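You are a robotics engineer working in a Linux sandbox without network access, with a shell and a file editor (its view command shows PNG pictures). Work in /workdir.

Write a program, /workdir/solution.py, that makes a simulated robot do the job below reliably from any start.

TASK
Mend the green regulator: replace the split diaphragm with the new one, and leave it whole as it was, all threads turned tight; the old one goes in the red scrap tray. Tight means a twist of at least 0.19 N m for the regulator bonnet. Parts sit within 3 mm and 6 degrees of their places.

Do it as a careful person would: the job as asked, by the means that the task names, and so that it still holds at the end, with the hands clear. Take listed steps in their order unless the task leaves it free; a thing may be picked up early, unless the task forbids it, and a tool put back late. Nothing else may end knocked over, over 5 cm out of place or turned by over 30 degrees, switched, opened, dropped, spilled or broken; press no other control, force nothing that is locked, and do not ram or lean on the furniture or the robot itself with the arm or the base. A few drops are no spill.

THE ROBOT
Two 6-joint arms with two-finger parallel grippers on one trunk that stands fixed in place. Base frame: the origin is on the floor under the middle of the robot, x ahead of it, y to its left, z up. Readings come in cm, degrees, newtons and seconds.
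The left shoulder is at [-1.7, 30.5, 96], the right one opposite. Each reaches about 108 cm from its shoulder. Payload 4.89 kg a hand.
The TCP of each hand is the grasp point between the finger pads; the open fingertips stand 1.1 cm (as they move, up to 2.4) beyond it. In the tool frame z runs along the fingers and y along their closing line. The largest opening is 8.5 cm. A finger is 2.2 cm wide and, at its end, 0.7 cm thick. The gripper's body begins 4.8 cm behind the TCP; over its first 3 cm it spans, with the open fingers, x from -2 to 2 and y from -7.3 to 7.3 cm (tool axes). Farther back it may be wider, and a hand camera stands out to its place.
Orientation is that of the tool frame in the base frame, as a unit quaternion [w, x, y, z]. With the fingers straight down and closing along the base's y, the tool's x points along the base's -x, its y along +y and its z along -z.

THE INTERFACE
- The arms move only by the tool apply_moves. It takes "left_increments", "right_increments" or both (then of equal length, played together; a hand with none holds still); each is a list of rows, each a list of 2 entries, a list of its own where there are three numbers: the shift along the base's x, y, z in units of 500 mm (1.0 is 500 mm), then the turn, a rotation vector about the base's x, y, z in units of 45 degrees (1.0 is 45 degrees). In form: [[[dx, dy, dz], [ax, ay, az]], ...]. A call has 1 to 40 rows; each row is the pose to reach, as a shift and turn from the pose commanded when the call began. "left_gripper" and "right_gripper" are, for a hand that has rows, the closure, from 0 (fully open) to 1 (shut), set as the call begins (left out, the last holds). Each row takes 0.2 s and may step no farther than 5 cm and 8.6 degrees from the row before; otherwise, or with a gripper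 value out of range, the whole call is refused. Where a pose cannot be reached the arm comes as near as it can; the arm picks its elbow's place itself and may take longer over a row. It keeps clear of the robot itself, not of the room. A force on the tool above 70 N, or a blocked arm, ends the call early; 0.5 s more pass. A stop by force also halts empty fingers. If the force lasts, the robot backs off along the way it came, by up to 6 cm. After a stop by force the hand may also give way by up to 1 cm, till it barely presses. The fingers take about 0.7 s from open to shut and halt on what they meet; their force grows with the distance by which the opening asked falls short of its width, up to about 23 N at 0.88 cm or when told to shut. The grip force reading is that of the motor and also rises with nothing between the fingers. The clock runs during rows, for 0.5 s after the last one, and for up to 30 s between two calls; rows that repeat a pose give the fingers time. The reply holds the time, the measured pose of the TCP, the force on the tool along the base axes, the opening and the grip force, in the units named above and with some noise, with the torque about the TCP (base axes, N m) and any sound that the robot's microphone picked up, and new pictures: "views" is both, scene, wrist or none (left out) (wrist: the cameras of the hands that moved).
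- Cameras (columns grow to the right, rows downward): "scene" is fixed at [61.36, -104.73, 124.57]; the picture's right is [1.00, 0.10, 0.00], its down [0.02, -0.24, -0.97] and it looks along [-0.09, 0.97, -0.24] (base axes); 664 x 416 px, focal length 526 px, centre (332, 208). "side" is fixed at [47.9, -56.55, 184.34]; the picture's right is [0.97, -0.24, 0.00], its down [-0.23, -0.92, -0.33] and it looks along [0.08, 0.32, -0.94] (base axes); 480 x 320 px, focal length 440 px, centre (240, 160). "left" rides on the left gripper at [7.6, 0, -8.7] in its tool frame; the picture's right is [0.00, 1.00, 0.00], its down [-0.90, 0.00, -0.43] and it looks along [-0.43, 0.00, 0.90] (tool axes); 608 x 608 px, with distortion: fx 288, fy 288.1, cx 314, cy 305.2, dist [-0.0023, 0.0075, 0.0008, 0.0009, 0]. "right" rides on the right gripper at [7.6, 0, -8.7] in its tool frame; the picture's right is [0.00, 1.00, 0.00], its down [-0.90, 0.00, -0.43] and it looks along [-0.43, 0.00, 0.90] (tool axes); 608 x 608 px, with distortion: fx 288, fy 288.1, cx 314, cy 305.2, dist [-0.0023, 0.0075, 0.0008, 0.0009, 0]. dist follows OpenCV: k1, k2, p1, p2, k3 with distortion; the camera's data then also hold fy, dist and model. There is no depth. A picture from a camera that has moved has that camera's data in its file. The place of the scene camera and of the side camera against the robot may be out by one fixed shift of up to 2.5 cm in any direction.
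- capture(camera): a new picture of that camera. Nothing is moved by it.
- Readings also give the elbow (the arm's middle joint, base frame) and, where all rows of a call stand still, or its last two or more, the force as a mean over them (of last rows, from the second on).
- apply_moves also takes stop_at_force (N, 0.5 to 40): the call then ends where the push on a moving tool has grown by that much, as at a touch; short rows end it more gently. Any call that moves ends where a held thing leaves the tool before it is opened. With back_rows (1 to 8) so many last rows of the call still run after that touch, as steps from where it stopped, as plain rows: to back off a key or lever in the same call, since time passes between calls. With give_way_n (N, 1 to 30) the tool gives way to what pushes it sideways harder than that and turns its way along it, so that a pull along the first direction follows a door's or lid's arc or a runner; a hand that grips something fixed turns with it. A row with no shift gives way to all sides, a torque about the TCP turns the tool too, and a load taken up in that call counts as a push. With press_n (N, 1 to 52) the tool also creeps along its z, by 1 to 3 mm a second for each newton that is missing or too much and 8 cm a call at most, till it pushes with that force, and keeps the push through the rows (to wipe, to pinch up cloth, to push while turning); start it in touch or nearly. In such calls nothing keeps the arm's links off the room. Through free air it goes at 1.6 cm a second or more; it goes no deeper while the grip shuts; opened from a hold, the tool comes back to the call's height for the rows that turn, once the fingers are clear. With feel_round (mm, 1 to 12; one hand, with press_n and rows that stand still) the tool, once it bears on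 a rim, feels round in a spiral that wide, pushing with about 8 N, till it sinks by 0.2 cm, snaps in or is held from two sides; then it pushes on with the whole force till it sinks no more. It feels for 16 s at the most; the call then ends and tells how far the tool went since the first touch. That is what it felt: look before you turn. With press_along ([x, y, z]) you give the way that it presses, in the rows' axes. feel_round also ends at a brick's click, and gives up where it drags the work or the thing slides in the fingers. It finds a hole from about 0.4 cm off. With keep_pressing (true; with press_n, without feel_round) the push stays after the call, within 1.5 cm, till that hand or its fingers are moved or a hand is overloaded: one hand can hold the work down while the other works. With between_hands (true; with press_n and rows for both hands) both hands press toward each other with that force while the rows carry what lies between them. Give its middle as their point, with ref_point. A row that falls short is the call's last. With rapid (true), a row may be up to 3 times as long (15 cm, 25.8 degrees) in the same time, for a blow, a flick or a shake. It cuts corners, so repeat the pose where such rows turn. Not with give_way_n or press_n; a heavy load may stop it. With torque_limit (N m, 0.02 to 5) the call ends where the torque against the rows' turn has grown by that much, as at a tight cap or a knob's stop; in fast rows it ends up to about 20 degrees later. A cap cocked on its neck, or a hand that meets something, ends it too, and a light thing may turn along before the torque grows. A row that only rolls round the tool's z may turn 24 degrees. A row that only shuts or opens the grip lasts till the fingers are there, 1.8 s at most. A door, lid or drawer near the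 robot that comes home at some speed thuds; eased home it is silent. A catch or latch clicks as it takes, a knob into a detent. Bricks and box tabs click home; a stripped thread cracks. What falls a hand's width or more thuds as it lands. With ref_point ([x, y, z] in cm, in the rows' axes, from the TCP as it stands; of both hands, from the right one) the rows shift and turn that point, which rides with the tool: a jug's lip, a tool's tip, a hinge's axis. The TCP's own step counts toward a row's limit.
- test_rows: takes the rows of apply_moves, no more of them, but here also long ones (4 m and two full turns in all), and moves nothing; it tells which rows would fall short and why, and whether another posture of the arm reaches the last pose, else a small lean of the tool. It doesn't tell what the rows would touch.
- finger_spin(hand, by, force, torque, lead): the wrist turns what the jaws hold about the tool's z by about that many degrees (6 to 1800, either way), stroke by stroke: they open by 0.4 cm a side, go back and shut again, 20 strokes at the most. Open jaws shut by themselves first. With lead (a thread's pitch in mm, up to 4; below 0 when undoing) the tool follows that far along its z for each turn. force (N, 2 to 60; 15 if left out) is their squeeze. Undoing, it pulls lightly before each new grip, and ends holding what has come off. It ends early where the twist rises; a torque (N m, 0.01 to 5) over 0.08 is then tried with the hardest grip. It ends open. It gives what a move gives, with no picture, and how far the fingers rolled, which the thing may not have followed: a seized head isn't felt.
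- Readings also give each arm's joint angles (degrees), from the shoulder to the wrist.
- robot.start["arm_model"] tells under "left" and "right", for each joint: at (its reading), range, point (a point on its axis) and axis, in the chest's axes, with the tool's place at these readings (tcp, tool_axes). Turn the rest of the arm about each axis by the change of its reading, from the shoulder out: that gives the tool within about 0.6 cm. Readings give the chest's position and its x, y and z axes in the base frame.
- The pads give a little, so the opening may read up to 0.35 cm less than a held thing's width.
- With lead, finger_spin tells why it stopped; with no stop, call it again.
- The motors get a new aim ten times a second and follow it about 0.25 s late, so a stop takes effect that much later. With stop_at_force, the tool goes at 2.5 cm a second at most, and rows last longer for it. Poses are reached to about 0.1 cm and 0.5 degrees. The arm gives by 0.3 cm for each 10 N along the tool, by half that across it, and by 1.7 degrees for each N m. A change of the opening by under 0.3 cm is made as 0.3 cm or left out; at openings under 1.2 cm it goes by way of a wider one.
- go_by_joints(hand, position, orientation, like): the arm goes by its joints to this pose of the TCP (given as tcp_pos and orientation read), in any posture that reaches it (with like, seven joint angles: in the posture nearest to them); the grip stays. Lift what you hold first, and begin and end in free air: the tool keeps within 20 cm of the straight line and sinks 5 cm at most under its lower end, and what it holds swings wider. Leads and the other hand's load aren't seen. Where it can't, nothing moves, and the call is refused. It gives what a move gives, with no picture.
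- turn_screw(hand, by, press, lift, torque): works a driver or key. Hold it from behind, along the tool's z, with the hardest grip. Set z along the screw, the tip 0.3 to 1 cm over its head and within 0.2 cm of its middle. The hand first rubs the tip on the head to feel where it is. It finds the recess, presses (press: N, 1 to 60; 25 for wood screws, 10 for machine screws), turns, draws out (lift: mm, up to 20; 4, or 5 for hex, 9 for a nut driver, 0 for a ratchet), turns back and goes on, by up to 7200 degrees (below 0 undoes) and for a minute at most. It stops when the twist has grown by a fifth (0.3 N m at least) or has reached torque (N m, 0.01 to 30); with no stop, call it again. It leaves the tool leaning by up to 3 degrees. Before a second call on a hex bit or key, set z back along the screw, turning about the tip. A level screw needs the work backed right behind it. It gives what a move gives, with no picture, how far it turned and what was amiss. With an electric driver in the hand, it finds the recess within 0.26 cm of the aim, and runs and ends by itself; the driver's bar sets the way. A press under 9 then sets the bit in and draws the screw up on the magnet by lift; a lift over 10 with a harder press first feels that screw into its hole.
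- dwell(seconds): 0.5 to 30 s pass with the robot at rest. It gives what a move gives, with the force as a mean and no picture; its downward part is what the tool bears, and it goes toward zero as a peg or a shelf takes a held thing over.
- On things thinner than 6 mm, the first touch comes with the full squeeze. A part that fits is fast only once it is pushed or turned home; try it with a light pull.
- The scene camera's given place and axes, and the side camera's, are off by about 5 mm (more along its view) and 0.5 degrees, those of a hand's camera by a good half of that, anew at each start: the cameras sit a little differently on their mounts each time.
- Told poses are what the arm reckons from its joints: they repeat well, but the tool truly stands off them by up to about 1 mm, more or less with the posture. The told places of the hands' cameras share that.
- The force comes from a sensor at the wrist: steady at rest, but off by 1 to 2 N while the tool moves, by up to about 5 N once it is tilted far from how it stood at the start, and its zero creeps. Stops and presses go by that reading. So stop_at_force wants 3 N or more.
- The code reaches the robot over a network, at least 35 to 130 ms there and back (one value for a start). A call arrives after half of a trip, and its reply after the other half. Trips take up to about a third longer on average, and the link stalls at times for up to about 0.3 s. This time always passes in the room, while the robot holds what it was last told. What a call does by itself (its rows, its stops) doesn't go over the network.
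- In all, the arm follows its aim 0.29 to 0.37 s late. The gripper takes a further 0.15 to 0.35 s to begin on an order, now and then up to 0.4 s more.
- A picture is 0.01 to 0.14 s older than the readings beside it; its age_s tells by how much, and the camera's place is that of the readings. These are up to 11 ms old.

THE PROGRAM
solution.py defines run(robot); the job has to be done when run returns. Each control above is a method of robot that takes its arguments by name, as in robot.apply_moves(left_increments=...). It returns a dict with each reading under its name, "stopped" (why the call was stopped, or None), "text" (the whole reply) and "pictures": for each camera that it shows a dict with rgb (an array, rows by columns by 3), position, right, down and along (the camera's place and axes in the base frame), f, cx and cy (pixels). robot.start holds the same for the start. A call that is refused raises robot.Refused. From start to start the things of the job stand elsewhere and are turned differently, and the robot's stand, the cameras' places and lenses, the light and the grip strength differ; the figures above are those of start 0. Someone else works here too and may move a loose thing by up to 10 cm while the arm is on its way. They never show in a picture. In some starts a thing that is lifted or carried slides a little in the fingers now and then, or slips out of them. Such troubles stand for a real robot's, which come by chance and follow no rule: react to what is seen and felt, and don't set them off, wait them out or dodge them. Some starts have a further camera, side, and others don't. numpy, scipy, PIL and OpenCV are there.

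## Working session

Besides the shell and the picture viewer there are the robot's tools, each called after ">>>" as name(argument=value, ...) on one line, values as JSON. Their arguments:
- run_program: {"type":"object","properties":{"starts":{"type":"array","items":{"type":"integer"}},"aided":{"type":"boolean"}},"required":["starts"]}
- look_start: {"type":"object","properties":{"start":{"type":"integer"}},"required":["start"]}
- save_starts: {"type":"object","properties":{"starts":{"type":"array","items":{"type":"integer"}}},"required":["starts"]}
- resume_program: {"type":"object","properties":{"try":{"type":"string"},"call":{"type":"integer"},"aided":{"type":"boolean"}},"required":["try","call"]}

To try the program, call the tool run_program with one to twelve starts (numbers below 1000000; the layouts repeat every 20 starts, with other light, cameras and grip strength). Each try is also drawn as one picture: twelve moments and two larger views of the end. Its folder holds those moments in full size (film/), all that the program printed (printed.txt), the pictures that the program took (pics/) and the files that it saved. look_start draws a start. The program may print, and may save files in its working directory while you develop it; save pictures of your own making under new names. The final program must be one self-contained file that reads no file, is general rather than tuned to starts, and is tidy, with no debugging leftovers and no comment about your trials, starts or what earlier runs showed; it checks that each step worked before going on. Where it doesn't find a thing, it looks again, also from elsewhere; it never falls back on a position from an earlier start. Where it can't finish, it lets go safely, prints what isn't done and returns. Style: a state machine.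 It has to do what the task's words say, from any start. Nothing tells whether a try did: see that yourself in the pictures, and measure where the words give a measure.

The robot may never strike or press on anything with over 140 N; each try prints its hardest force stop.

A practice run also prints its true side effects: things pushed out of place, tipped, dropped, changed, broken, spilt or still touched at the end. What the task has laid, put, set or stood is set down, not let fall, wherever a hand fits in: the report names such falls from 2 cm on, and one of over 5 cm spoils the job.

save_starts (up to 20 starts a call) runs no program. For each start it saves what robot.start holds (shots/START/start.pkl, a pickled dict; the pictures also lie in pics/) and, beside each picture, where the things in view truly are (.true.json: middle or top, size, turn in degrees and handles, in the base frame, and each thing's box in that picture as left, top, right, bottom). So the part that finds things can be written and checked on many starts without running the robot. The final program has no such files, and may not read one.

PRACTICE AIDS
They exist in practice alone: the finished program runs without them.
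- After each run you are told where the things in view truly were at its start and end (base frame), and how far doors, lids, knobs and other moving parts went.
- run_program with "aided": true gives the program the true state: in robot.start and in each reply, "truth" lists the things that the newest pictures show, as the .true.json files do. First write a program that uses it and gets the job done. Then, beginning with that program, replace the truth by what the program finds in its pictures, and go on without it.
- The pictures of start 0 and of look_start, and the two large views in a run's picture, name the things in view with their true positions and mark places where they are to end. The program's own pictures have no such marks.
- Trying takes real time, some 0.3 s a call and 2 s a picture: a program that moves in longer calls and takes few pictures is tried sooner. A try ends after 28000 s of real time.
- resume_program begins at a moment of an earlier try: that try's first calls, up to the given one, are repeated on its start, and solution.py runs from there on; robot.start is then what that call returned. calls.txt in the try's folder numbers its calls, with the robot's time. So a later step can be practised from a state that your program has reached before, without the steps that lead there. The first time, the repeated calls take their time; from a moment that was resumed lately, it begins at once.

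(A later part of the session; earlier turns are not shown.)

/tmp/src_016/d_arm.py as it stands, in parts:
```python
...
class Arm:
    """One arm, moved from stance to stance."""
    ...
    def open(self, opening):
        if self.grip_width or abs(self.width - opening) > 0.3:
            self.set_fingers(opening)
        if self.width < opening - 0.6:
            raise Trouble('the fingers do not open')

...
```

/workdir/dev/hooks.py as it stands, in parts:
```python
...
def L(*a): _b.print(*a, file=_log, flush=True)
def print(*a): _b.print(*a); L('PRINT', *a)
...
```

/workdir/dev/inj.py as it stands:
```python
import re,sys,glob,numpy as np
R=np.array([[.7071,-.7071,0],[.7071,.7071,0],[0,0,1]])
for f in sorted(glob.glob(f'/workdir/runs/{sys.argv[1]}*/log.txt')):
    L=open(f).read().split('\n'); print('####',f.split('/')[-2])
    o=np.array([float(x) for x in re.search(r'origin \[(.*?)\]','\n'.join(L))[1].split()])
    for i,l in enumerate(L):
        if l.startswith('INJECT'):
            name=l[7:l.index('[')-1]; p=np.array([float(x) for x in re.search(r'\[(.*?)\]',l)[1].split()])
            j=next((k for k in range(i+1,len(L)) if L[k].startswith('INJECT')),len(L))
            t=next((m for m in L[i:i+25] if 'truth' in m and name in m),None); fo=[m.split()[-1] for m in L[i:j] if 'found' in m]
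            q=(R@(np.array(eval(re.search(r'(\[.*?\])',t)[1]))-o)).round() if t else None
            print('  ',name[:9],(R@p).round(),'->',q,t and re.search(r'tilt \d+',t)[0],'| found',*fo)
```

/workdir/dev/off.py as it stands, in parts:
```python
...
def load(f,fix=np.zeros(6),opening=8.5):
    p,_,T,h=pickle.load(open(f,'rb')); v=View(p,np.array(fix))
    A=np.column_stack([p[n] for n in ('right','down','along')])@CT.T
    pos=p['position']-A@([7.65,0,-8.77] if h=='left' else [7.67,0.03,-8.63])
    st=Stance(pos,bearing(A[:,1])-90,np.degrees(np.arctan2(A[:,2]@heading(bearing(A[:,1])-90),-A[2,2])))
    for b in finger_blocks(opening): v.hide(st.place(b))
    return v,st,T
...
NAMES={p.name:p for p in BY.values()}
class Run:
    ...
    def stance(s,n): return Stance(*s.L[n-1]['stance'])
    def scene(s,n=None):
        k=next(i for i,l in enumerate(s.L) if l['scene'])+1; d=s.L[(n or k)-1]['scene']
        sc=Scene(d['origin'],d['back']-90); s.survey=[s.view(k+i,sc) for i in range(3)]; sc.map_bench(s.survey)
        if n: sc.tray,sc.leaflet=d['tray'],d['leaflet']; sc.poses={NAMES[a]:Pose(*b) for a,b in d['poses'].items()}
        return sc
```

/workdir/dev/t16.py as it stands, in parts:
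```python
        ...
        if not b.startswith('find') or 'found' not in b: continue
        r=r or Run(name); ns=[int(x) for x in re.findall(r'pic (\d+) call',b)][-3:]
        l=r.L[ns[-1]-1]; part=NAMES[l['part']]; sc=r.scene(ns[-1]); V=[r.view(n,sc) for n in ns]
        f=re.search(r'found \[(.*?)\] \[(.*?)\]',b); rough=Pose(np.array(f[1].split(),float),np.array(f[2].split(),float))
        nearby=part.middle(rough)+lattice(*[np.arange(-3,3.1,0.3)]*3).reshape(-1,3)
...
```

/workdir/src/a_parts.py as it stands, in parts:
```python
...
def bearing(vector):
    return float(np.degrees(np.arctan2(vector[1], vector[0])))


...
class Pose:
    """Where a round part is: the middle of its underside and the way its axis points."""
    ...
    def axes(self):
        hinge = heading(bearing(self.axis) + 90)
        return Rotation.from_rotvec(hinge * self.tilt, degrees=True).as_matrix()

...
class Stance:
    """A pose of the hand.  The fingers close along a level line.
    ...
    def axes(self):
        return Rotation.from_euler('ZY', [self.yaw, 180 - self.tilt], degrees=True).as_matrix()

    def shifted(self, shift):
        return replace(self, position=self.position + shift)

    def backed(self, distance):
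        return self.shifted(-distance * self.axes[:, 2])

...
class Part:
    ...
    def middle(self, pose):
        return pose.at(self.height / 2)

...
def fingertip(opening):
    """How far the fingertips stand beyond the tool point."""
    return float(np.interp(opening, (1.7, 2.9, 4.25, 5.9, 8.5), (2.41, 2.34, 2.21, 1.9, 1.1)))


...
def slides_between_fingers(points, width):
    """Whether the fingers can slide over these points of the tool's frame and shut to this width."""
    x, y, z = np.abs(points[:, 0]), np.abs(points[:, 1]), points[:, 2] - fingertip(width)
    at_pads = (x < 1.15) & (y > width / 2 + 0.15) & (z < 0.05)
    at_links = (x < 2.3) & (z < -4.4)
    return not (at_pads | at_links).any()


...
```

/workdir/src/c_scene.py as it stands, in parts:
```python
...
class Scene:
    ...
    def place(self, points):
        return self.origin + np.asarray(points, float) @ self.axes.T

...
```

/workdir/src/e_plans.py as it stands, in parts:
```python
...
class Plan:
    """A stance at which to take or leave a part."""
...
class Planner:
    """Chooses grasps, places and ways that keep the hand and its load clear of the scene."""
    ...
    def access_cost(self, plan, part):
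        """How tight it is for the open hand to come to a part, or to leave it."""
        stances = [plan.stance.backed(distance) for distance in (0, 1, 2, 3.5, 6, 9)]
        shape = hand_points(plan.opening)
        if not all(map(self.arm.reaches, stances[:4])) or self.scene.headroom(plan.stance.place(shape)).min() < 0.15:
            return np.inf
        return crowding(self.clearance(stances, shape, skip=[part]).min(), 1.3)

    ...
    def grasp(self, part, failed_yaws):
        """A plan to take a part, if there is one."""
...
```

>>> run_program(starts=[48,49,50,51,52,53,54,55,56,57,58,59], aided=true)

```text
start 48: the program ran to its end; ended at 589 s after 329 calls; force stops 0; side effects: none; picture: runs/019_start48/film.png
truly, at the start (base frame, cm): new diaphragm middle [45.5, 5.5, 91.2], turned 37.0 degrees; regulator bonnet middle [67.0, -10.8, 101.5], turned -45.0 degrees; red scrap tray top [90.6, -24.7, 90.4], turned -25.0 degrees
truly, at the end (base frame, cm): new diaphragm middle [67.0, -10.7, 100.0], turned 38.0 degrees; regulator bonnet middle [67.0, -10.8, 101.5], turned -60.0 degrees; split diaphragm middle [90.8, -24.8, 91.6], turned -45.0 degrees; red scrap tray top [90.6, -24.7, 90.4], turned -25.0 degrees
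Done: the regulator is whole on its new diaphragm, its bonnet tight, the old diaphragm in the tray.
pics 54 calls 329 cpu 13 extra {}

start 49: the program ran to its end; ended at 651 s after 372 calls; force stops 0; side effects: none; picture: runs/019_start49/film.png
truly, at the start (base frame, cm): new diaphragm middle [56.1, -23.9, 91.2], turned 179.0 degrees; regulator bonnet middle [70.6, -28.4, 101.5], turned -45.0 degrees; red scrap tray top [76.3, -42.4, 90.4], turned -56.0 degrees
truly, at the end (base frame, cm): new diaphragm middle [70.6, -28.4, 100.0], turned -136.0 degrees; regulator bonnet middle [70.6, -28.4, 101.5], turned -30.0 degrees; split diaphragm middle [76.2, -42.6, 91.6], turned -45.0 degrees; red scrap tray top [76.3, -42.4, 90.4], turned -56.0 degrees
Done: the regulator is whole on its new diaphragm, its bonnet tight, the old diaphragm in the tray.
pics 63 calls 372 cpu 18 extra {('FIND', 'new diaph'): 1, ('SEAT', 'pressure '): 2, ('SEAT', 'range spr'): 3}

start 50: the program ran to its end; ended at 605 s after 320 calls; force stops 0; side effects: none; picture: runs/019_start50/film.png
truly, at the start (base frame, cm): new diaphragm middle [50.3, 2.3, 91.2], turned 167.0 degrees; regulator bonnet middle [63.5, -14.3, 101.5], turned -45.0 degrees; red scrap tray top [79.1, -33.3, 90.4], turned -38.0 degrees; regulator leaflet middle [79.4, -7.6, 103.3], turned -44.0 degrees
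truly, at the end (base frame, cm): new diaphragm middle [63.5, -14.3, 100.0], turned 167.0 degrees; regulator bonnet middle [63.5, -14.3, 101.5], turned -43.0 degrees; split diaphragm middle [79.1, -33.2, 91.6], turned -45.0 degrees; red scrap tray top [79.1, -33.3, 90.4], turned -38.0 degrees
Done: the regulator is whole on its new diaphragm, its bonnet tight, the old diaphragm in the tray.
pics 54 calls 320 cpu 12 extra {}

start 51: the program ran to its end; ended at 669 s after 380 calls; force stops 0; side effects: none; picture: runs/019_start51/film.png
truly, at the start (base frame, cm): new diaphragm middle [56.3, -26.0, 91.2], turned 6.0 degrees; regulator bonnet middle [67.0, -24.9, 101.5], turned -45.0 degrees; red scrap tray top [81.5, -47.7, 90.4], turned -47.0 degrees
truly, at the end (base frame, cm): new diaphragm middle [67.0, -24.8, 100.0], turned 6.0 degrees; regulator bonnet middle [67.0, -24.9, 101.5], turned -31.0 degrees; split diaphragm middle [81.1, -48.1, 91.6], turned -45.0 degrees; red scrap tray top [81.5, -47.7, 90.4], turned -47.0 degrees
Done: the regulator is whole on its new diaphragm, its bonnet tight, the old diaphragm in the tray.
pics 65 calls 380 cpu 20 extra {('FIND', 'pressure '): 1, ('SEAT', 'pressure '): 6}

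start 52: the program ran to its end; ended at 594 s after 328 calls; force stops 0; side effects: none; picture: runs/019_start52/film.png
truly, at the start (base frame, cm): new diaphragm middle [46.5, -8.7, 91.2], turned -74.0 degrees; regulator bonnet middle [67.0, -17.8, 101.5], turned -45.0 degrees; red scrap tray top [82.4, -34.9, 90.4], turned -42.0 degrees
truly, at the end (base frame, cm): new diaphragm middle [67.0, -17.8, 100.0], turned -74.0 degrees; regulator bonnet middle [67.0, -17.8, 101.5], turned -60.0 degrees; split diaphragm middle [81.9, -35.1, 91.6], turned -45.0 degrees; red scrap tray top [82.4, -34.9, 90.4], turned -42.0 degrees
Done: the regulator is whole on its new diaphragm, its bonnet tight, the old diaphragm in the tray.
pics 55 calls 328 cpu 12 extra {('SEAT', 'range spr'): 2}

start 53: the program ran to its end; ended at 625 s after 332 calls; force stops 0; side effects: none; picture: runs/019_start53/film.png
truly, at the start (base frame, cm): new diaphragm middle [59.7, -10.4, 91.2], turned -126.0 degrees; regulator bonnet middle [67.0, -17.8, 101.5], turned -45.0 degrees; red scrap tray top [73.1, -32.3, 90.4], turned -47.0 degrees
truly, at the end (base frame, cm): new diaphragm middle [67.0, -17.7, 100.0], turned -82.0 degrees; regulator bonnet middle [67.0, -17.8, 101.5], turned -40.0 degrees; split diaphragm middle [72.7, -32.5, 91.6], turned -45.0 degrees; red scrap tray top [73.1, -32.3, 90.4], turned -47.0 degrees
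Done: the regulator is whole on its new diaphragm, its bonnet tight, the old diaphragm in the tray.
pics 54 calls 332 cpu 12 extra {}

start 54: the program ran to its end; ended at 608 s after 343 calls; force stops 0; side effects: none; picture: runs/019_start54/film.png
truly, at the start (base frame, cm): new diaphragm middle [49.5, -10.9, 91.2], turned 68.0 degrees; regulator bonnet middle [67.0, -24.9, 101.5], turned -45.0 degrees; red scrap tray top [73.9, -40.3, 90.4], turned -54.0 degrees; red scrap tray middle [73.9, -40.3, 91.5], turned -54.0 degrees
truly, at the end (base frame, cm): new diaphragm middle [67.0, -24.9, 100.0], turned 64.0 degrees; regulator bonnet middle [67.0, -24.9, 101.5], turned -32.0 degrees; split diaphragm middle [73.5, -40.5, 91.6], turned -45.0 degrees; red scrap tray top [73.9, -40.3, 90.4], turned -54.0 degrees
Done: the regulator is whole on its new diaphragm, its bonnet tight, the old diaphragm in the tray.
pics 58 calls 343 cpu 15 extra {('FIND', 'new diaph'): 1}

start 55: the program ran to its end; ended at 624 s after 330 calls; force stops 0; side effects: none; picture: runs/019_start55/film.png
truly, at the start (base frame, cm): new diaphragm middle [53.6, -11.4, 91.2], turned 133.0 degrees; regulator bonnet middle [67.0, -17.8, 101.5], turned -45.0 degrees; red scrap tray top [77.1, -29.1, 90.4], turned -50.0 degrees
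truly, at the end (base frame, cm): new diaphragm middle [67.1, -17.8, 100.0], turned 132.0 degrees; regulator bonnet middle [67.0, -17.8, 101.5], turned -33.0 degrees; split diaphragm middle [76.7, -29.1, 91.6], turned -45.0 degrees; red scrap tray top [77.1, -29.1, 90.4], turned -50.0 degrees
Done: the regulator is whole on its new diaphragm, its bonnet tight, the old diaphragm in the tray.
pics 60 calls 330 cpu 16 extra {('FIND', 'range spr'): 1}

start 56: the program ran to its end; ended at 581 s after 328 calls; force stops 0; side effects: none; picture: runs/019_start56/film.png
truly, at the start (base frame, cm): new diaphragm middle [55.5, -7.9, 91.2], turned 110.0 degrees; regulator bonnet middle [67.0, -17.8, 101.5], turned -45.0 degrees; red scrap tray top [84.3, -36.7, 90.4], turned -19.0 degrees
truly, at the end (base frame, cm): new diaphragm middle [66.9, -17.8, 100.0], turned 110.0 degrees; regulator bonnet middle [67.0, -17.8, 101.5], turned -40.0 degrees; split diaphragm middle [84.3, -36.8, 91.6], turned -45.0 degrees; red scrap tray top [84.3, -36.7, 90.4], turned -19.0 degrees
Done: the regulator is whole on its new diaphragm, its bonnet tight, the old diaphragm in the tray.
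pics 55 calls 328 cpu 13 extra {('SEAT', 'range spr'): 2}

start 57: the program ran to its end; ended at 629 s after 324 calls; force stops 0; side effects: none; picture: runs/019_start57/film.png
truly, at the start (base frame, cm): new diaphragm middle [54.0, -5.7, 91.2], turned 15.0 degrees; regulator bonnet middle [63.5, -14.3, 101.5], turned -45.0 degrees; red scrap tray top [73.2, -31.1, 90.4], turned -41.0 degrees; red scrap tray middle [73.2, -31.1, 91.5], turned -41.0 degrees
truly, at the end (base frame, cm): new diaphragm middle [63.5, -14.2, 100.0], turned 15.0 degrees; regulator bonnet middle [63.5, -14.3, 101.5], turned -60.0 degrees; split diaphragm middle [73.1, -31.3, 91.6], turned -45.0 degrees; red scrap tray top [73.2, -31.1, 90.4], turned -41.0 degrees
Done: the regulator is whole on its new diaphragm, its bonnet tight, the old diaphragm in the tray.
pics 55 calls 324 cpu 12 extra {('SEAT', 'range spr'): 2}

start 58: the program ran to its end; ended at 626 s after 337 calls; force stops 0; side effects: none; picture: runs/019_start58/film.png
truly, at the start (base frame, cm): new diaphragm middle [68.0, 27.3, 91.2], turned -107.0 degrees; regulator bonnet middle [81.2, 24.6, 101.5], turned -45.0 degrees; red scrap tray top [88.4, 8.9, 90.4], turned -51.0 degrees
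truly, at the end (base frame, cm): new diaphragm middle [81.2, 24.6, 100.0], turned -59.0 degrees; regulator bonnet middle [81.2, 24.6, 101.5], turned -31.0 degrees; split diaphragm middle [85.9, 9.6, 91.6], turned -45.0 degrees; red scrap tray top [88.4, 8.9, 90.4], turned -51.0 degrees
The bonnet has slid in the fingers.
Done: the regulator is whole on its new diaphragm, its bonnet tight, the old diaphragm in the tray.
pics 60 calls 337 cpu 16 extra {('FIND', 'new diaph'): 1}

start 59: the program ran to its end; ended at 595 s after 327 calls; force stops 0; side effects: none; picture: runs/019_start59/film.png
truly, at the start (base frame, cm): new diaphragm middle [52.5, -6.4, 91.2], turned -83.0 degrees; regulator bonnet middle [67.0, -17.8, 101.5], turned -45.0 degrees; red scrap tray top [81.3, -40.1, 90.4], turned -46.0 degrees
truly, at the end (base frame, cm): new diaphragm middle [67.1, -17.9, 100.0], turned -83.0 degrees; regulator bonnet middle [67.0, -17.8, 101.5], turned -40.0 degrees; split diaphragm middle [81.2, -40.5, 91.6], turned -45.0 degrees; red scrap tray top [81.3, -40.1, 90.4], turned -46.0 degrees
Done: the regulator is whole on its new diaphragm, its bonnet tight, the old diaphragm in the tray.
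pics 55 calls 327 cpu 12 extra {('SEAT', 'pressure '): 2}
```

```bash
cd /workdir; awk '/^== seat pressure plate/{f=1} /^== grip range spring/{if(f)exit} f' runs/019_start51/log.txt | cut -c1-150 | head -120
```

```text
== seat pressure plate call 215
     route gap 1.27 14 z 11 11 11 10 8 8 9 13 14 15 16 16 16 15
     mv 216 t 400.0 n 3  [57.02, -5.75, 101.06] F [-0.7, -0.2, -0.6] Tz -0.04 w 1.63 j7 52.8 
     mv 217 t 403.6 n 14  [66.89, -24.8, 105.42] F [-0.4, 0.4, -0.5] Tz -0.02 w 1.63 j7 -41.4 
      truth pressure plate [67.0, -24.8, 103.4] tilt 0 [102.7, 104.1]
   pic 42 call 218 [ 66.89 -24.8  105.42] 45 0
     fit pressure plate [ 66.95 -24.74 102.66] tilt 0 score 0.77 vis 0.48 err [-0.05  0.06 -0.04]
     best_fit pressure plate [ 66.91 -24.77 102.74] tilt 1 score 0.79 vis 0.49 err [-0.09  0.03  0.04]
     mv 219 t 404.9 n 2 {'stop_at': 4} [66.91, -24.78, 104.5] F [0.0, -0.2, -0.3] Tz -0.01 w 1.63 j7 -41.6 
     mv 220 t 405.9 n 1  [66.9, -24.78, 104.48] F [-0.2, -0.1, -0.2] Tz 0.0 w 1.63 j7 -41.6 
     mv 221 t 406.8 n 1  [66.93, -24.68, 104.48] F [-0.3, -0.3, -0.5] Tz -0.03 w 1.63 j7 -41.4 
     mv 222 t 407.8 n 1  [66.93, -24.7, 104.49] F [-0.2, -0.3, -0.4] Tz -0.02 w 1.63 j7 -41.5 
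     mv 223 t 409.4 n 9 {'stop_at': 3} [66.97, -24.78, 103.82] F [0.1, -0.2, -0.8] Tz -0.03 w 1.63 j7 -41.5 STOP  the force on the tool changed by as 
     mv 224 t 410.9 n 4  [66.96, -24.76, 105.47] F [0.1, -0.2, -0.9] Tz -0.01 w 1.63 j7 -41.5 
== seat pressure plate call 224
     route gap 1.77 4 z 15 15 15 15
     mv 225 t 411.9 n 1  [66.96, -24.76, 105.45] F [0.0, -0.1, -1.0] Tz -0.01 w 1.63 j7 -41.5 
     mv 226 t 413.2 n 3  [66.96, -24.76, 105.45] F [0.0, -0.1, -0.9] Tz -0.01 w 1.63 j7 -41.5 
   pic 43 call 227 [ 66.96 -24.76 105.45] 45 0
     fit pressure plate [ 67.02 -24.69 102.67] tilt 0 score 0.77 vis 0.49 err [ 0.02  0.01 -0.03]
     best_fit pressure plate [ 66.95 -24.72 102.53] tilt 7 score 0.80 vis 0.50 err [-0.05 -0.02 -0.17]
     mv 228 t 414.6 n 2 {'stop_at': 4} [66.93, -24.69, 104.47] F [0.0, 0.0, -0.4] Tz -0.03 w 1.63 j7 -41.5 
     mv 229 t 415.7 n 1  [66.92, -24.7, 104.47] F [-0.1, 0.1, -0.2] Tz -0.02 w 1.63 j7 -41.5 
     mv 230 t 417.3 n 9 {'stop_at': 3} [66.95, -24.71, 103.83] F [-0.4, -0.5, -0.5] Tz -0.01 w 1.63 j7 -41.5 STOP  the force on the tool changed by as
     mv 231 t 418.8 n 4  [66.95, -24.72, 105.5] F [0.2, -0.2, -0.9] Tz -0.03 w 1.63 j7 -41.5 
== seat pressure plate call 231
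     route gap 1.77 4 z 15 15 15 15
     mv 232 t 419.8 n 1  [66.94, -24.72, 105.48] F [0.1, 0.0, -0.8] Tz -0.03 w 1.63 j7 -41.5 
     mv 233 t 421.2 n 3  [66.94, -24.72, 105.48] F [0.0, 0.0, -0.7] Tz -0.03 w 1.63 j7 -41.5 
   pic 44 call 234 [ 66.94 -24.72 105.48] 45 0
     fit pressure plate [ 66.99 -24.65 102.68] tilt 0 score 0.80 vis 0.49 err [-0.01  0.05 -0.02]
     best_fit pressure plate [ 66.92 -24.68 102.53] tilt 7 score 0.79 vis 0.50 err [-0.08  0.02 -0.17]
     mv 235 t 422.7 n 3 {'stop_at': 4} [67.02, -24.74, 104.55] F [-0.1, -0.3, -0.4] Tz -0.01 w 1.63 j7 -41.5 
     mv 236 t 423.7 n 1  [67.02, -24.74, 104.55] F [-0.2, 0.0, -0.3] Tz 0.0 w 1.63 j7 -41.5 
     mv 237 t 425.2 n 9 {'stop_at': 3} [67.04, -24.73, 103.84] F [-0.2, -0.3, -0.6] Tz -0.03 w 1.6 j7 -41.5 STOP  the force on the tool changed by as 
     mv 238 t 426.8 n 4  [66.99, -24.75, 105.56] F [-0.2, -0.2, -0.9] Tz -0.04 w 1.6 j7 -41.5 
== seat pressure plate call 238
     route gap 1.76 4 z 15 15 15 15
     mv 239 t 427.8 n 1  [67.0, -24.75, 105.52] F [-0.1, -0.3, -0.8] Tz -0.03 w 1.6 j7 -41.5 
     mv 240 t 429.1 n 3  [66.92, -24.81, 105.51] F [0.2, -0.4, -0.6] Tz -0.04 w 1.6 j7 -41.6 
   pic 45 call 241 [ 66.92 -24.81 105.51] 45 0
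     fit pressure plate [ 66.97 -24.74 102.7 ] tilt 0 score 0.73 vis 0.48 err [-0.03  0.06  0.  ]
     best_fit pressure plate [ 66.88 -24.78 102.61] tilt 7 score 0.82 vis 0.49 err [-0.12  0.02 -0.09]
     mv 242 t 430.6 n 3 {'stop_at': 4} [66.79, -24.73, 104.54] F [-0.2, 0.0, -0.5] Tz 0.01 w 1.6 j7 -41.5 
     mv 243 t 431.6 n 1  [66.78, -24.73, 104.52] F [-0.2, -0.2, -0.2] Tz 0.01 w 1.6 j7 -41.5 
     mv 244 t 433.2 n 9 {'stop_at': 3} [66.83, -24.75, 103.91] F [0.0, 0.0, 0.0] Tz -0.01 w 1.6 j7 -41.5 STOP  the force on the tool changed by as muc
     mv 245 t 434.7 n 4  [66.8, -24.76, 105.5] F [0.0, -0.2, -0.9] Tz -0.04 w 1.6 j7 -41.5 
== seat pressure plate call 245
     route gap 1.76 4 z 15 15 15 15
     mv 246 t 435.7 n 1  [66.8, -24.76, 105.5] F [-0.1, -0.2, -0.7] Tz -0.02 w 1.6 j7 -41.5 
     mv 247 t 437.1 n 3  [66.91, -24.69, 105.48] F [-0.3, -0.5, -0.8] Tz -0.02 w 1.6 j7 -41.5 
   pic 46 call 248 [ 66.91 -24.69 105.48] 45 0
     fit pressure plate [ 66.97 -24.63 102.68] tilt 0 score 0.76 vis 0.47 err [-0.03  0.07 -0.02]
     best_fit pressure plate [ 66.88 -24.69 102.59] tilt 7 score 0.82 vis 0.50 err [-0.12  0.01 -0.11]
     mv 249 t 438.6 n 3 {'stop_at': 4} [66.85, -24.6, 104.54] F [-0.5, -0.3, -0.3] Tz 0.0 w 1.6 j7 -41.4 
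     mv 250 t 439.5 n 1  [66.84, -24.6, 104.54] F [-0.2, -0.3, -0.1] Tz -0.02 w 1.6 j7 -41.4 
     mv 251 t 440.5 n 1  [67.01, -24.67, 104.46] F [-0.6, 0.2, -0.3] Tz -0.02 w 1.6 j7 -41.4 
     mv 252 t 441.4 n 1  [66.99, -24.66, 104.48] F [-0.2, 0.1, -0.2] Tz 0.0 w 1.6 j7 -41.4 
     mv 253 t 442.4 n 1  [66.95, -24.58, 104.47] F [-0.5, 0.2, -0.6] Tz -0.02 w 1.6 j7 -41.3 
     mv 254 t 444.0 n 9 {'stop_at': 3} [66.92, -24.64, 103.89] F [-0.2, -0.9, 0.1] Tz -0.02 w 1.6 j7 -41.4 STOP  the force on the tool changed by as m
     mv 255 t 445.5 n 4  [66.89, -24.58, 105.56] F [-0.6, -0.2, -0.7] Tz -0.02 w 1.6 j7 -41.3 
== seat pressure plate call 255
     route gap 1.76 4 z 15 15 15 15
     mv 256 t 446.5 n 1  [66.89, -24.58, 105.55] F [-0.6, -0.1, -0.6] Tz -0.02 w 1.6 j7 -41.3 
     mv 257 t 447.8 n 3  [66.91, -24.68, 105.53] F [-0.2, -0.3, -0.6] Tz -0.02 w 1.6 j7 -41.4 
   pic 47 call 258 [ 66.91 -24.68 105.53] 45 0
     fit pressure plate [ 66.97 -24.61 102.75] tilt 0 score 0.76 vis 0.48 err [-0.03  0.09  0.05]
     best_fit pressure plate [ 66.89 -24.66 102.65] tilt 7 score 0.82 vis 0.50 err [-0.11  0.04 -0.05]
     mv 259 t 449.4 n 3 {'stop_at': 4} [66.88, -24.79, 104.52] F [-0.1, -0.1, -0.3] Tz -0.01 w 1.6 j7 -41.5 
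     mv 260 t 450.3 n 1  [66.87, -24.79, 104.52] F [0.0, 0.0, 0.0] Tz -0.01 w 1.6 j7 -41.5 
     mv 261 t 451.3 n 1  [66.93, -24.89, 104.51] F [-0.2, 0.2, -0.2] Tz 0.02 w 1.6 j7 -41.6 
     mv 262 t 453.8 n 9 {'stop_at': 3} [66.94, -24.88, 102.26] F [-0.4, -0.4, 0.0] Tz 0.01 w 1.6 j7 -41.6 
     mv 263 t 455.9 n 13 {'stop_at': 3} [66.94, -24.86, 101.8] F [-0.4, 0.0, 0.5] Tz -0.02 w 1.6 j7 -41.6 STOP  the force on the tool changed by as mu
     mv 264 t 457.6 n 3 {'right_g': 0.64} [66.94, -24.86, 101.8] F [-0.2, -0.2, 0.2] Tz -0.01 w 3.01 j7 -41.6 
     mv 265 t 459.2 n 4  [66.97, -24.86, 105.8] F [-0.4, -0.2, -0.3] Tz -0.03 w 3.01 j7 -41.6 
     mv 266 t 460.1 n 1  [66.92, -24.88, 106.35] F [-0.2, 0.0, -0.3] Tz -0.02 w 3.01 j7 -41.6 
     mv 267 t 461.5 n 3  [67.0, -24.82, 106.37] F [-0.5, -0.1, -0.4] Tz -0.01 w 3.01 j7 -41.6 
      truth pressure plate [67.0, -24.9, 99.7] tilt 0 [99.0, 100.4]
   pic 48 call 268 [ 67.   -24.82 106.37] 45 0
     fit pressure plate [ 66.97 -24.77  98.97] tilt 0 score 0.84 vis 1.00 err [-0.03  0.13 -0.03]
== choose pressure plate call 268
```

View /workdir/runs/019_start58/film.png

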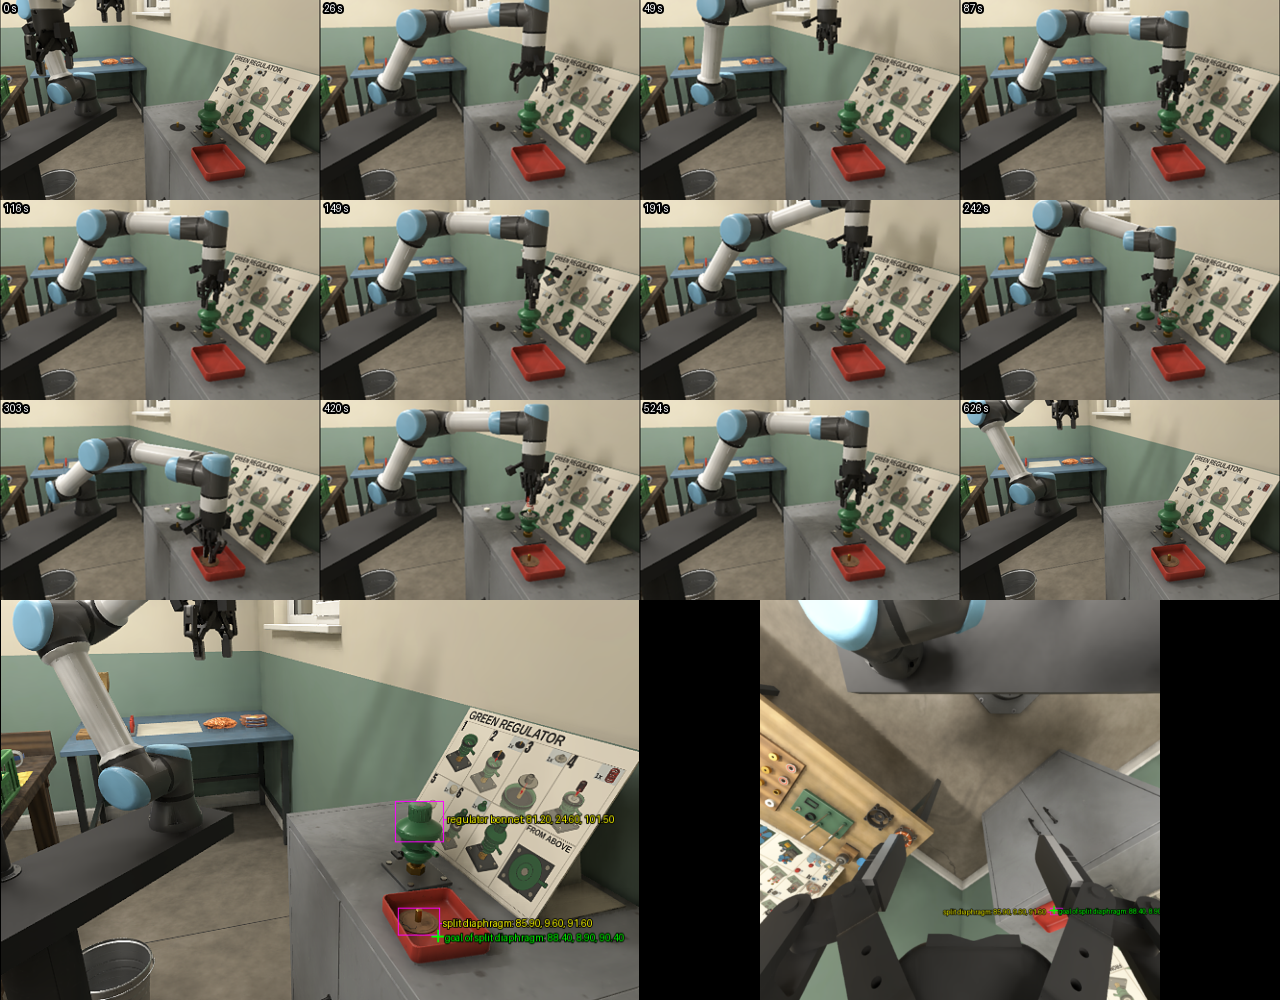

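```bash
cd /workdir; cat > dev/t19.py <<'E'
import re,glob,sys,numpy as np
from collections import Counter,defaultdict
np.set_printoptions(precision=2,suppress=True)
C=defaultdict(Counter)
for f in sorted(glob.glob('/workdir/runs/01[4569]*/log.txt')+glob.glob('/workdir/runs/02*/log.txt')):
    B=open(f).read().split('== '); run=[]; 
    for b in B+['end']:
        if b.startswith('seat'):
            name=b[5:b.index(' call')]
            m=re.findall(r"stop_at': 3\} (\[.*?\])",b)
            if m: run.append(np.array(eval(m[-1])))
        elif run:
            C[name][len(run)]+=1
            if len(run)>1: print(f.split('/')[-2],name,len(run),[ (r-run[-1]).round(2).tolist() for r in run[:-1]])
            run=[]
for k,v in C.items(): print(k,dict(v))
E
python dev/t19.py | cut -c1-220
```

```text
014_start5 pressure plate 2 [[0.02, -0.11, 2.02]]
015_start21 pressure plate 2 [[-0.06, -0.01, 1.99]]
015_start26 range spring 2 [[0.03, -0.01, 1.08]]
015_start27 pressure plate 2 [[0.06, -0.01, 2.02]]
015_start28 pressure plate 2 [[0.05, -0.01, 2.03]]
015_start28 range spring 2 [[-0.04, 0.05, 1.11]]
015_start30 pressure plate 4 [[0.09, 0.0, 2.03], [0.09, -0.01, 2.02], [0.18, 0.02, 2.09]]
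015_start31 pressure plate 2 [[0.05, -0.04, 2.04]]
016_start25 pressure plate 2 [[0.07, 0.04, 2.05]]
016_start36 pressure plate 2 [[0.04, 0.02, 1.98]]
016_start37 pressure plate 4 [[0.07, 0.02, 2.04], [0.05, -0.02, 2.05], [0.13, -0.02, 2.07]]
016_start38 pressure plate 2 [[0.02, 0.01, 2.02]]
016_start39 pressure plate 2 [[-0.03, 0.02, 1.99]]
019_start49 pressure plate 2 [[0.06, -0.05, 2.06]]
019_start49 range spring 3 [[-0.06, -0.03, 1.07], [-0.07, 0.0, 1.11]]
019_start51 pressure plate 6 [[0.03, 0.08, 2.02], [0.01, 0.15, 2.03], [0.1, 0.13, 2.04], [-0.11, 0.11, 2.11], [-0.02, 0.22, 2.09]]
019_start52 range spring 2 [[0.02, 0.01, 1.17]]
019_start56 range spring 2 [[0.01, 0.01, 1.11]]
019_start57 range spring 2 [[0.03, 0.07, 1.09]]
019_start59 pressure plate 2 [[-0.03, -0.03, 1.99]]
new diaphragm {1: 36}
pressure plate {2: 11, 1: 22, 4: 2, 6: 1}
range spring {1: 30, 2: 5, 3: 1}
spring button {1: 36}
bonnet {1: 36}
```

```bash
cd /workdir; cat dev/t14.py; python dev/inj.py 018 | cut -c1-120; python dev/inj.py 017 | cut -c1-120
```

```text
from off import *
import re
rng=np.random.default_rng(0)
for s in (20,21,29):
    r=Run(f'015_start{s}'); st=pickle.load(open(f'/workdir/shots/{s-20}/start.pkl','rb'))
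    class R: start=st
    arm=Arm(R,r.L[-1]['hand'])
    # scene when all is taken apart
    n=next(l['n'] for l in r.L if l['part']=='new diaphragm' and l['scene'])
    sc=r.scene(n); pl=Planner(arm,sc); out=[]
    for part in (NEW,PLATE,SPRING,BUTTON,BONNET):
        p0=sc.poses[part]; bad=[]; N=0; tilted=0
        while N<12:
            q=p0.foot+rng.uniform(3,10)*heading(rng.uniform(0,360)); pose=Pose(q)
            if sc.gap(pose.place(part.skin),skip=[part]).min()<0.05 or sc.tray_depth(q[None])[0]>0: continue
            N+=1; sc.poses[part]=pose; p=pl.grasp(part,[])
            if p is None: bad.append(((q-sc.origin)@sc.axes)[:2].round(1).tolist()+[round(arm.stretch(Stance(q+3*UP,0)))])
            elif p.stance.tilt: tilted+=1
        sc.poses[part]=p0; out.append(f'{part.name[:6]} {((p0.foot-sc.origin)@sc.axes)[:2].round()} t{tilted} {bad or ""}')
    print(s,' | '.join(out),flush=True)
#### 018_start40
   bonnet [-9. -1. 11.] -> [-12.   0.   3.] tilt 2 | found 1
   spring bu [-12.  -0.   7.] -> [-12.   0.   6.] tilt 2 | found 32
   range spr [-13.   0.   9.] -> [-23.   3.   1.] tilt 90 | found 90
   pressure  [-4. -1. 13.] -> [-3. -2.  2.] tilt 180 | found 177
   split dia [ 8. -2. 11.] -> [ 7. -3.  1.] tilt 142 | found 142
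#### 018_start41
   bonnet [-17.  -1.   6.] -> [-18.  -2.   3.] tilt 0 | found 0
   spring bu [12. -4.  5.] -> [12. -4.  1.] tilt 0 | found 0
   range spr [-25.   0.   6.] -> [-25.  -0.   2.] tilt 0 | found 0
   pressure  [-3. -1. 13.] -> [-3. -1. 10.] tilt 0 | found 1 0
   split dia [ 5. -1. 11.] -> None None | found
#### 018_start42
   bonnet [-3. -0. 15.] -> [-31.  -0.   3.] tilt 2 | found 2
   spring bu [-2. -0. 14.] -> [-12.   1.   1.] tilt 90 | found 90
   range spr [-0.  0. 13.] -> None None | found 0
   pressure  [-4. -1. 13.] -> [-7.  3.  1.] tilt 180 | found 180
   split dia [10. -2. 11.] -> [16. -5.  3.] tilt 38 | found 38 0 0 0
   new diaph [-12.  -2.   5.] -> [-12.   0.   1.] tilt 0 | found 0 90
   pressure  [-13.  -3.   7.] -> [-13.  -3.   1.] tilt 180 | found 180 0
   range spr [15. -6.  5.] -> [15. -6.  2.] tilt 0 | found 0
#### 018_start44
   bonnet [ 0.  0. 12.] -> [-0.  0. 12.] tilt 0 | found 0
   spring bu [-28.   4.   5.] -> [-29.   4.   1.] tilt 49 | found 51
   range spr [-6.  1. 11.] -> [-12.   1.   2.] tilt 0 | found 0
   pressure  [ 2. -0. 13.] -> [ 3. -1. 10.] tilt 0 | found 1
   split dia [ 9. -4. 11.] -> [12. -4.  2.] tilt 142 | found 142
   new diaph [-9. -7.  3.] -> None None | found 0
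   pressure  [24. -5.  6.] -> [24. -5.  1.] tilt 0 | found 0
   range spr [-7.  1. 11.] -> [-1.  4.  2.] tilt 180 | found 16 28 90 19 90
#### 018_start46
   bonnet [-21.  -1.   5.] -> [-23.  -2.   3.] tilt 2 | found 2
   spring bu [-10.  -6.   3.] -> [-9. -6.  1.] tilt 0 | found 0
   range spr [ 9. -5.  8.] -> [ 9. -5.  2.] tilt 0 | found 0
   pressure  [ 3.  1. 13.] -> [ 3.  1. 10.] tilt 0 | found 1
   split dia [22.  1. 11.] -> [22.  1.  2.] tilt 0 | found 0
   new diaph [-9. -1. 10.] -> [-9. -1.  1.] tilt 0 | found 0
   pressure  [10.  4.  6.] -> None None | found 0
   range spr [ 2. -1. 13.] -> [ 2. -1. 11.] tilt 9 | found 10 0
   spring bu [-8. -5.  9.] -> [-13.  -5.   1.] tilt 180 | found 180 180 180 180 180 180 180 180 180 180 180 180 180 180 
#### 018_start47
   bonnet [-10.  -0.   7.] -> [-7.  1.  3.] tilt 108 | found
#### 017_start40
   bonnet [-15.  -1.  16.] -> [-16.  -1.   3.] tilt 2 | found 1
   spring bu [-20.   0.  16.] -> None None | found
#### 017_start41
   bonnet [-24.  -2.  13.] -> [-25.  -1.   3.] tilt 0 | found 0
   spring bu [12. -4.  5.] -> [12. -4.  1.] tilt 0 | found 0
   range spr [-18.  -8.   8.] -> [-18.  -8.   2.] tilt 0 | found 0
   pressure  [ 0. -0. 15.] -> None None | found 179
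#### 017_start42
   bonnet [-5. -1. 16.] -> [-22.  -3.   3.] tilt 175 | found 175
   spring bu [-1.  0. 16.] -> [-27.   8.   1.] tilt 180 | found 180
   range spr [-0.  0. 14.] -> None None | found 0
   pressure  [ 3. -1. 15.] -> [ 3. -1. 10.] tilt 14 | found 165 165 180
   split dia [ 8. -2. 14.] -> [15. -7.  1.] tilt 0 | found 0
   new diaph [-2. -5. 25.] -> [ 90. -48. -89.] tilt 0 | found
#### 017_start44
   bonnet [-3. -0. 16.] -> [-49.  -9. -87.] tilt 118 | found
#### 017_start46
   bonnet [-28.  -2.   3.] -> [-28.  -2.   3.] tilt 0 | found 0
   spring bu [-4. -2. 16.] -> None None | found
#### 017_start47
   bonnet [-19.  -0.  16.] -> [-20.  -1.   3.] tilt 117 | found 118
   spring bu [-12.   2.  15.] -> [-12.   2.   1.] tilt 49 | found 51
   range spr [ 7.  1. 15.] -> [24.  5.  1.] tilt 90 | found 90
   pressure  [-17.   7.  15.] -> [-17.   7.   1.] tilt 0 | found 0
   split dia [18. -3. 14.] -> [17. -3.  3.] tilt 60 | found 60
   new diaph [-10.  -7.   8.] -> None None | found 0
   pressure  [-17.   7.  12.] -> [-17.   8.   1.] tilt 0 | found 0
   range spr [17.  3. 26.] -> [21.  4.  1.] tilt 90 | found 90 0
   spring bu [-20.   8.  18.] -> [-19.  15.   1.] tilt 47 | found 51
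```

```bash
cd /workdir; for r in 018_start40 018_start42 018_start44 017_start47; do echo $r; grep -B3 -A3 "grasp None" runs/$r/log.txt | grep -v " mv " | cut -c1-130 | tail -6; done
cat > dev/t20.py <<'E'
from off import *
import re
def anyhow(self,part):
    pose=self.scene.poses[part]; skin=pose.place(part.skin); options=[]
    for turn,tilt in product(self.TURNS,range(self.LEAST_TILT,self.MOST_TILT+1,10)):
        st=Stance(part.middle(pose),self.scene.back+turn,tilt); local=(skin-st.position)@st.axes
        low,high=local.min(axis=0),local.max(axis=0); width=high[1]-low[1]
        centred=st.shifted(st.axes@((low+high)/2)).backed(fingertip(width))
        for (narrowness,play),depth,aside in product(self.PLAYS,(0.9,0.5,0.1),(0,.55,-.55)):
            options.append(((tilt/50)**2+narrowness+(0.9-depth)*3+abs(aside)*4,Plan(centred.shifted(centred.axes@(aside,0,depth)),width,play)))
    solid=pose.place(part.solid)
    def extra(plan):
        if not slides_between_fingers((solid-plan.stance.position)@plan.stance.axes,plan.width): return np.inf
        return self.access_cost(plan,part)
    ok=[(c+extra(p),p) for c,p in options]; ok=[o for o in ok if np.isfinite(o[0])]
    return sorted(ok,key=lambda o:o[0])
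for name in ('018_start40','018_start42','018_start44','017_start47'):
    r=Run(name); s=int(name[-2:]); st=pickle.load(open(f'/workdir/shots/{s%20}/start.pkl','rb'))
    class R: start=st
    arm=Arm(R,r.L[-1]['hand']); log=open(r.dir+'/log.txt').read()
    cut=log.index('grasp None') if 'grasp None' in log else len(log)
    n=int(re.findall(r'pic (\d+) call',log[:cut])[-1]); f=re.findall(r'found \[(.*?)\] \[(.*?)\]',log[:cut])[-1]
    sc=r.scene(n); part=NAMES[r.L[n-1]['part']]; sc.poses[part]=pose=Pose(np.array(f[0].split(),float),np.array(f[1].split(),float))
    pl=Planner(arm,sc); t=time.time(); ok=anyhow(pl,part)
    print(name,part.name,'at',(part.middle(pose)-sc.origin)@sc.axes,'axis',pose.axis@sc.axes,'leaflet',(sc.leaflet[0]-sc.origin)@sc.axes,round(bearing(sc.leaflet[1][:,0])),'normal',pl.grasp(part,[]) is not None,len(ok),round(time.time()-t))
    for c,p in ok[:3]: print('    ',round(c,1),round(p.stance.yaw-sc.back),p.stance.tilt,round(p.width,1),p.play,'skew',round(np.degrees(np.arcsin(abs(pose.axis@p.stance.axes[:,1])))))
E
cd dev; python t20.py
```

```text
018_start40
== choose split diaphragm call 292
== grip split diaphragm call 292
     grasp None
   cpu 7.3
PRINT Cannot go on: the hand cannot get at the split diaphragm.
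== give_up split diaphragm call 292
018_start42
== choose range spring call 581
== grip spring button call 581
     grasp None
   cpu 4.3
PRINT Cannot go on: the hand cannot get at the spring button.
== give_up spring button call 581
018_start44
017_start47
== choose spring button call 429
== grip spring button call 429
     grasp None
   cpu 4.7
PRINT Cannot go on: the hand cannot get at the spring button.
== give_up spring button call 429
018_start40 split diaphragm at [ 6.77 -3.37  1.18] axis [ 0.01  0.61 -0.79] leaflet [-0.81  6.99 -0.  ] -46 normal False 609 20
     0.2 -120 -20 5.3 1.6 skew 32
     0.2 60 20 5.3 1.6 skew 32
     0.3 -135 -10 5.7 1.6 skew 26
018_start42 range spring at [14.77 -5.98  1.62] axis [0. 0. 1.] leaflet [ 2.2   7.43 -0.  ] -45 normal True 2488 11
     0.0 -180 0 2.4 1.6 skew 0
     0.0 -165 0 2.4 1.6 skew 0
     0.0 -150 0 2.4 1.6 skew 0
018_start44 range spring at [ 19.14 -11.78   1.59] axis [ 1.   -0.06  0.  ] leaflet [-0.21  6.36  0.  ] -47 normal True 609 11
     0.6 -60 0 3.7 1.6 skew 34
     0.8 -75 0 3.2 1.6 skew 19
     0.8 -60 -10 3.7 1.6 skew 34
017_start47 spring button at [-18.85  15.48   1.08] axis [ 0.3  -0.71  0.63] leaflet [ 7.4   8.54 -0.  ] -45 normal False 335 14
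     0.2 -90 20 2.5 1.6 skew 46
     0.8 -75 20 2.5 1.6 skew 50
     0.9 -105 20 2.6 1.6 skew 38
```

```bash
cd /workdir; n=$(grep -n INJECT runs/018_start44/log.txt | tail -1 | cut -d: -f1); tail -n +$n runs/018_start44/log.txt | grep -v " mv \|route gap\|best_fit\|== choose" | cut -c1-140 | head -90
```

```text
INJECT range spring [-4.26  5.32 10.82] 0
PRINT The range spring slipped out of the fingers.
== find range spring call 353
      truth range spring [69.0, -20.9, 92.4] tilt 180 [90.8, 94.1]
   pic 74 call 357 [ 59.44 -15.52 111.96] 45 0
   pic 75 call 360 [ 68.38 -21.09 105.24] 5 0
   pic 76 call 363 [ 68.39 -21.07 103.32] 45 0
   pic 77 call 366 [ 68.39 -21.07 103.32] 85 0
   pic 78 call 369 [ 59.49 -15.52 111.94] 45 0
   pic 79 call 372 [ 69.28 -20.94 103.67] 35 0
   pic 80 call 375 [ 69.28 -20.95 103.68] 45 0
   pic 81 call 378 [ 69.28 -20.94  99.69] 55 0
   pic 82 call 381 [ 64.82 -27.05 111.95] 45 0
   pic 83 call 384 [ 72.64 -32.49 101.61] -15 0
   pic 84 call 387 [ 72.61 -32.56 103.63] 45 0
   pic 85 call 390 [ 72.56 -32.51  99.63] 105 0
   pic 86 call 393 [ 53.5  -15.75 111.97] 45 0
   pic 87 call 396 [ 68.92 -20.99 104.21] 5 0
   pic 88 call 399 [ 68.95 -21.   104.13] 45 0
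   pic 89 call 402 [ 68.93 -21.01 102.17] 55 0
   pic 90 call 405 [ 76.14 -38.44 112.  ] 45 0
   pic 91 call 408 [ 72.31 -46.6  102.59] -15 0
   pic 92 call 411 [ 72.3  -46.64 102.55] 45 0
   pic 93 call 414 [ 72.31 -46.64 102.54] 105 0
   cpu 22.9
   found [ 73.04 -47.56  90.92] [-0.24  0.12  0.96] 16
== grip range spring call 414
     grasp (array([ 72.16, -47.21,  94.36]), -15, 15, 4.1)
   pic 94 call 418 [ 69.59 -46.56 104.  ] -15 15
     fit range spring [ 72.75 -47.54  90.92] tilt 16 score 0.51 vis 0.78 err 
== find range spring call 419
   pic 95 call 423 [ 72.99 -47.59 111.93] 45 0
   pic 96 call 426 [ 71.76 -47.28 101.83] -15 0
   pic 97 call 429 [ 71.75 -47.3  101.81] 45 0
   pic 98 call 432 [ 71.75 -47.29 101.81] 105 0
   pic 99 call 435 [ 73.   -47.58 111.96] 45 0
   pic 100 call 438 [ 65.67 -38.84 100.07] -15 0
   pic 101 call 441 [ 65.71 -38.85 100.1 ] 45 0
   pic 102 call 444 [ 65.73 -38.84 100.03] 105 0
   pic 103 call 447 [ 64.78 -27.04 111.98] 45 0
   pic 104 call 450 [ 67.3  -36.28 101.42] -15 0
   pic 105 call 453 [ 67.32 -36.28 101.38] 45 0
   pic 106 call 456 [ 67.33 -36.27 101.41] 105 0
   pic 107 call 459 [ 53.5  -15.77 112.  ] 45 0
   pic 108 call 462 [ 68.98 -21.03 104.19] 5 0
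   pic 109 call 465 [ 68.93 -21.04 104.22] 45 0
   pic 110 call 468 [ 68.98 -21.04 102.18] 55 0
   pic 111 call 471 [ 76.15 -38.41 112.  ] 45 0
   pic 112 call 474 [ 72.29 -33.1  101.41] -15 0
   pic 113 call 477 [ 72.27 -33.09 103.4 ] 45 0
   pic 114 call 480 [ 72.29 -33.1  101.41] 105 0
   pic 115 call 483 [ 43.57  -5.84 111.94] 45 0
   pic 116 call 486 [ 69.22 -21.08 105.8 ] 5 0
   pic 117 call 489 [ 69.26 -21.09 103.8 ] 45 0
   pic 118 call 492 [ 69.24 -21.12  99.81] 55 0
   pic 119 call 495 [ 85.02 -48.25 111.97] 45 0
   pic 120 call 498 [ 72.83 -34.1  102.05] -15 0
   pic 121 call 501 [ 72.85 -34.09 102.05] 45 0
   pic 122 call 504 [ 72.87 -34.12 102.03] 105 0
   pic 123 call 507 [ 73.02 -47.59 111.97] 115 0
   pic 124 call 510 [ 71.15 -33.62 101.87] -15 0
   pic 125 call 513 [ 71.1  -33.62 103.84] 45 0
   pic 126 call 516 [ 71.15 -33.64  99.78] 105 0
   pic 127 call 519 [ 73.01 -47.58 111.98] 115 0
   pic 128 call 522 [ 71.62 -34.06 101.28] -15 0
   pic 129 call 525 [ 71.64 -34.04 103.23] 45 0
   pic 130 call 528 [ 71.61 -34.02 101.2 ] 105 0
   pic 131 call 531 [ 64.8  -27.11 111.98] 115 0
   pic 132 call 534 [ 65.62 -38.38 100.14] -15 0
   pic 133 call 537 [ 65.63 -38.38 100.11] 45 0
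   pic 134 call 540 [ 65.61 -38.38 100.11] 105 0
   pic 135 call 543 [ 53.48 -15.81 111.96] 115 0
   pic 136 call 546 [ 68.81 -20.98 104.36] 5 0
   pic 137 call 549 [ 68.8 -21.  102.3] 45 0
   pic 138 call 552 [ 68.82 -21.   102.31] 55 0
   pic 139 call 555 [ 76.15 -38.42 112.01] 115 0
   pic 140 call 558 [ 69.02 -21.13 104.33] 5 0
   pic 141 call 561 [ 69.02 -21.1  102.28] 45 0
   pic 142 call 564 [ 69.01 -21.1  102.31] 55 0
   pic 143 call 567 [ 43.62  -5.89 111.97] 115 0
   pic 144 call 571 [ 85.   -48.22 111.96] 115 0
   pic 145 call 574 [ 71.9  -33.81 102.29] -15 0
   pic 146 call 577 [ 71.96 -33.81 102.28] 45 0
   pic 147 call 580 [ 71.98 -33.8  100.33] 105 0
   pic 148 call 583 [ 72.98 -47.57 111.94] -25 0
   pic 149 call 586 [ 65.65 -39.24 102.32] -15 0
   pic 150 call 589 [ 65.66 -39.24 102.32] 45 0
   pic 151 call 592 [ 65.67 -39.24 102.32] 105 0
   pic 152 call 595 [ 73.   -47.61 111.97] -25 0
   pic 153 call 598 [ 65.74 -39.26 101.65] -15 0
```

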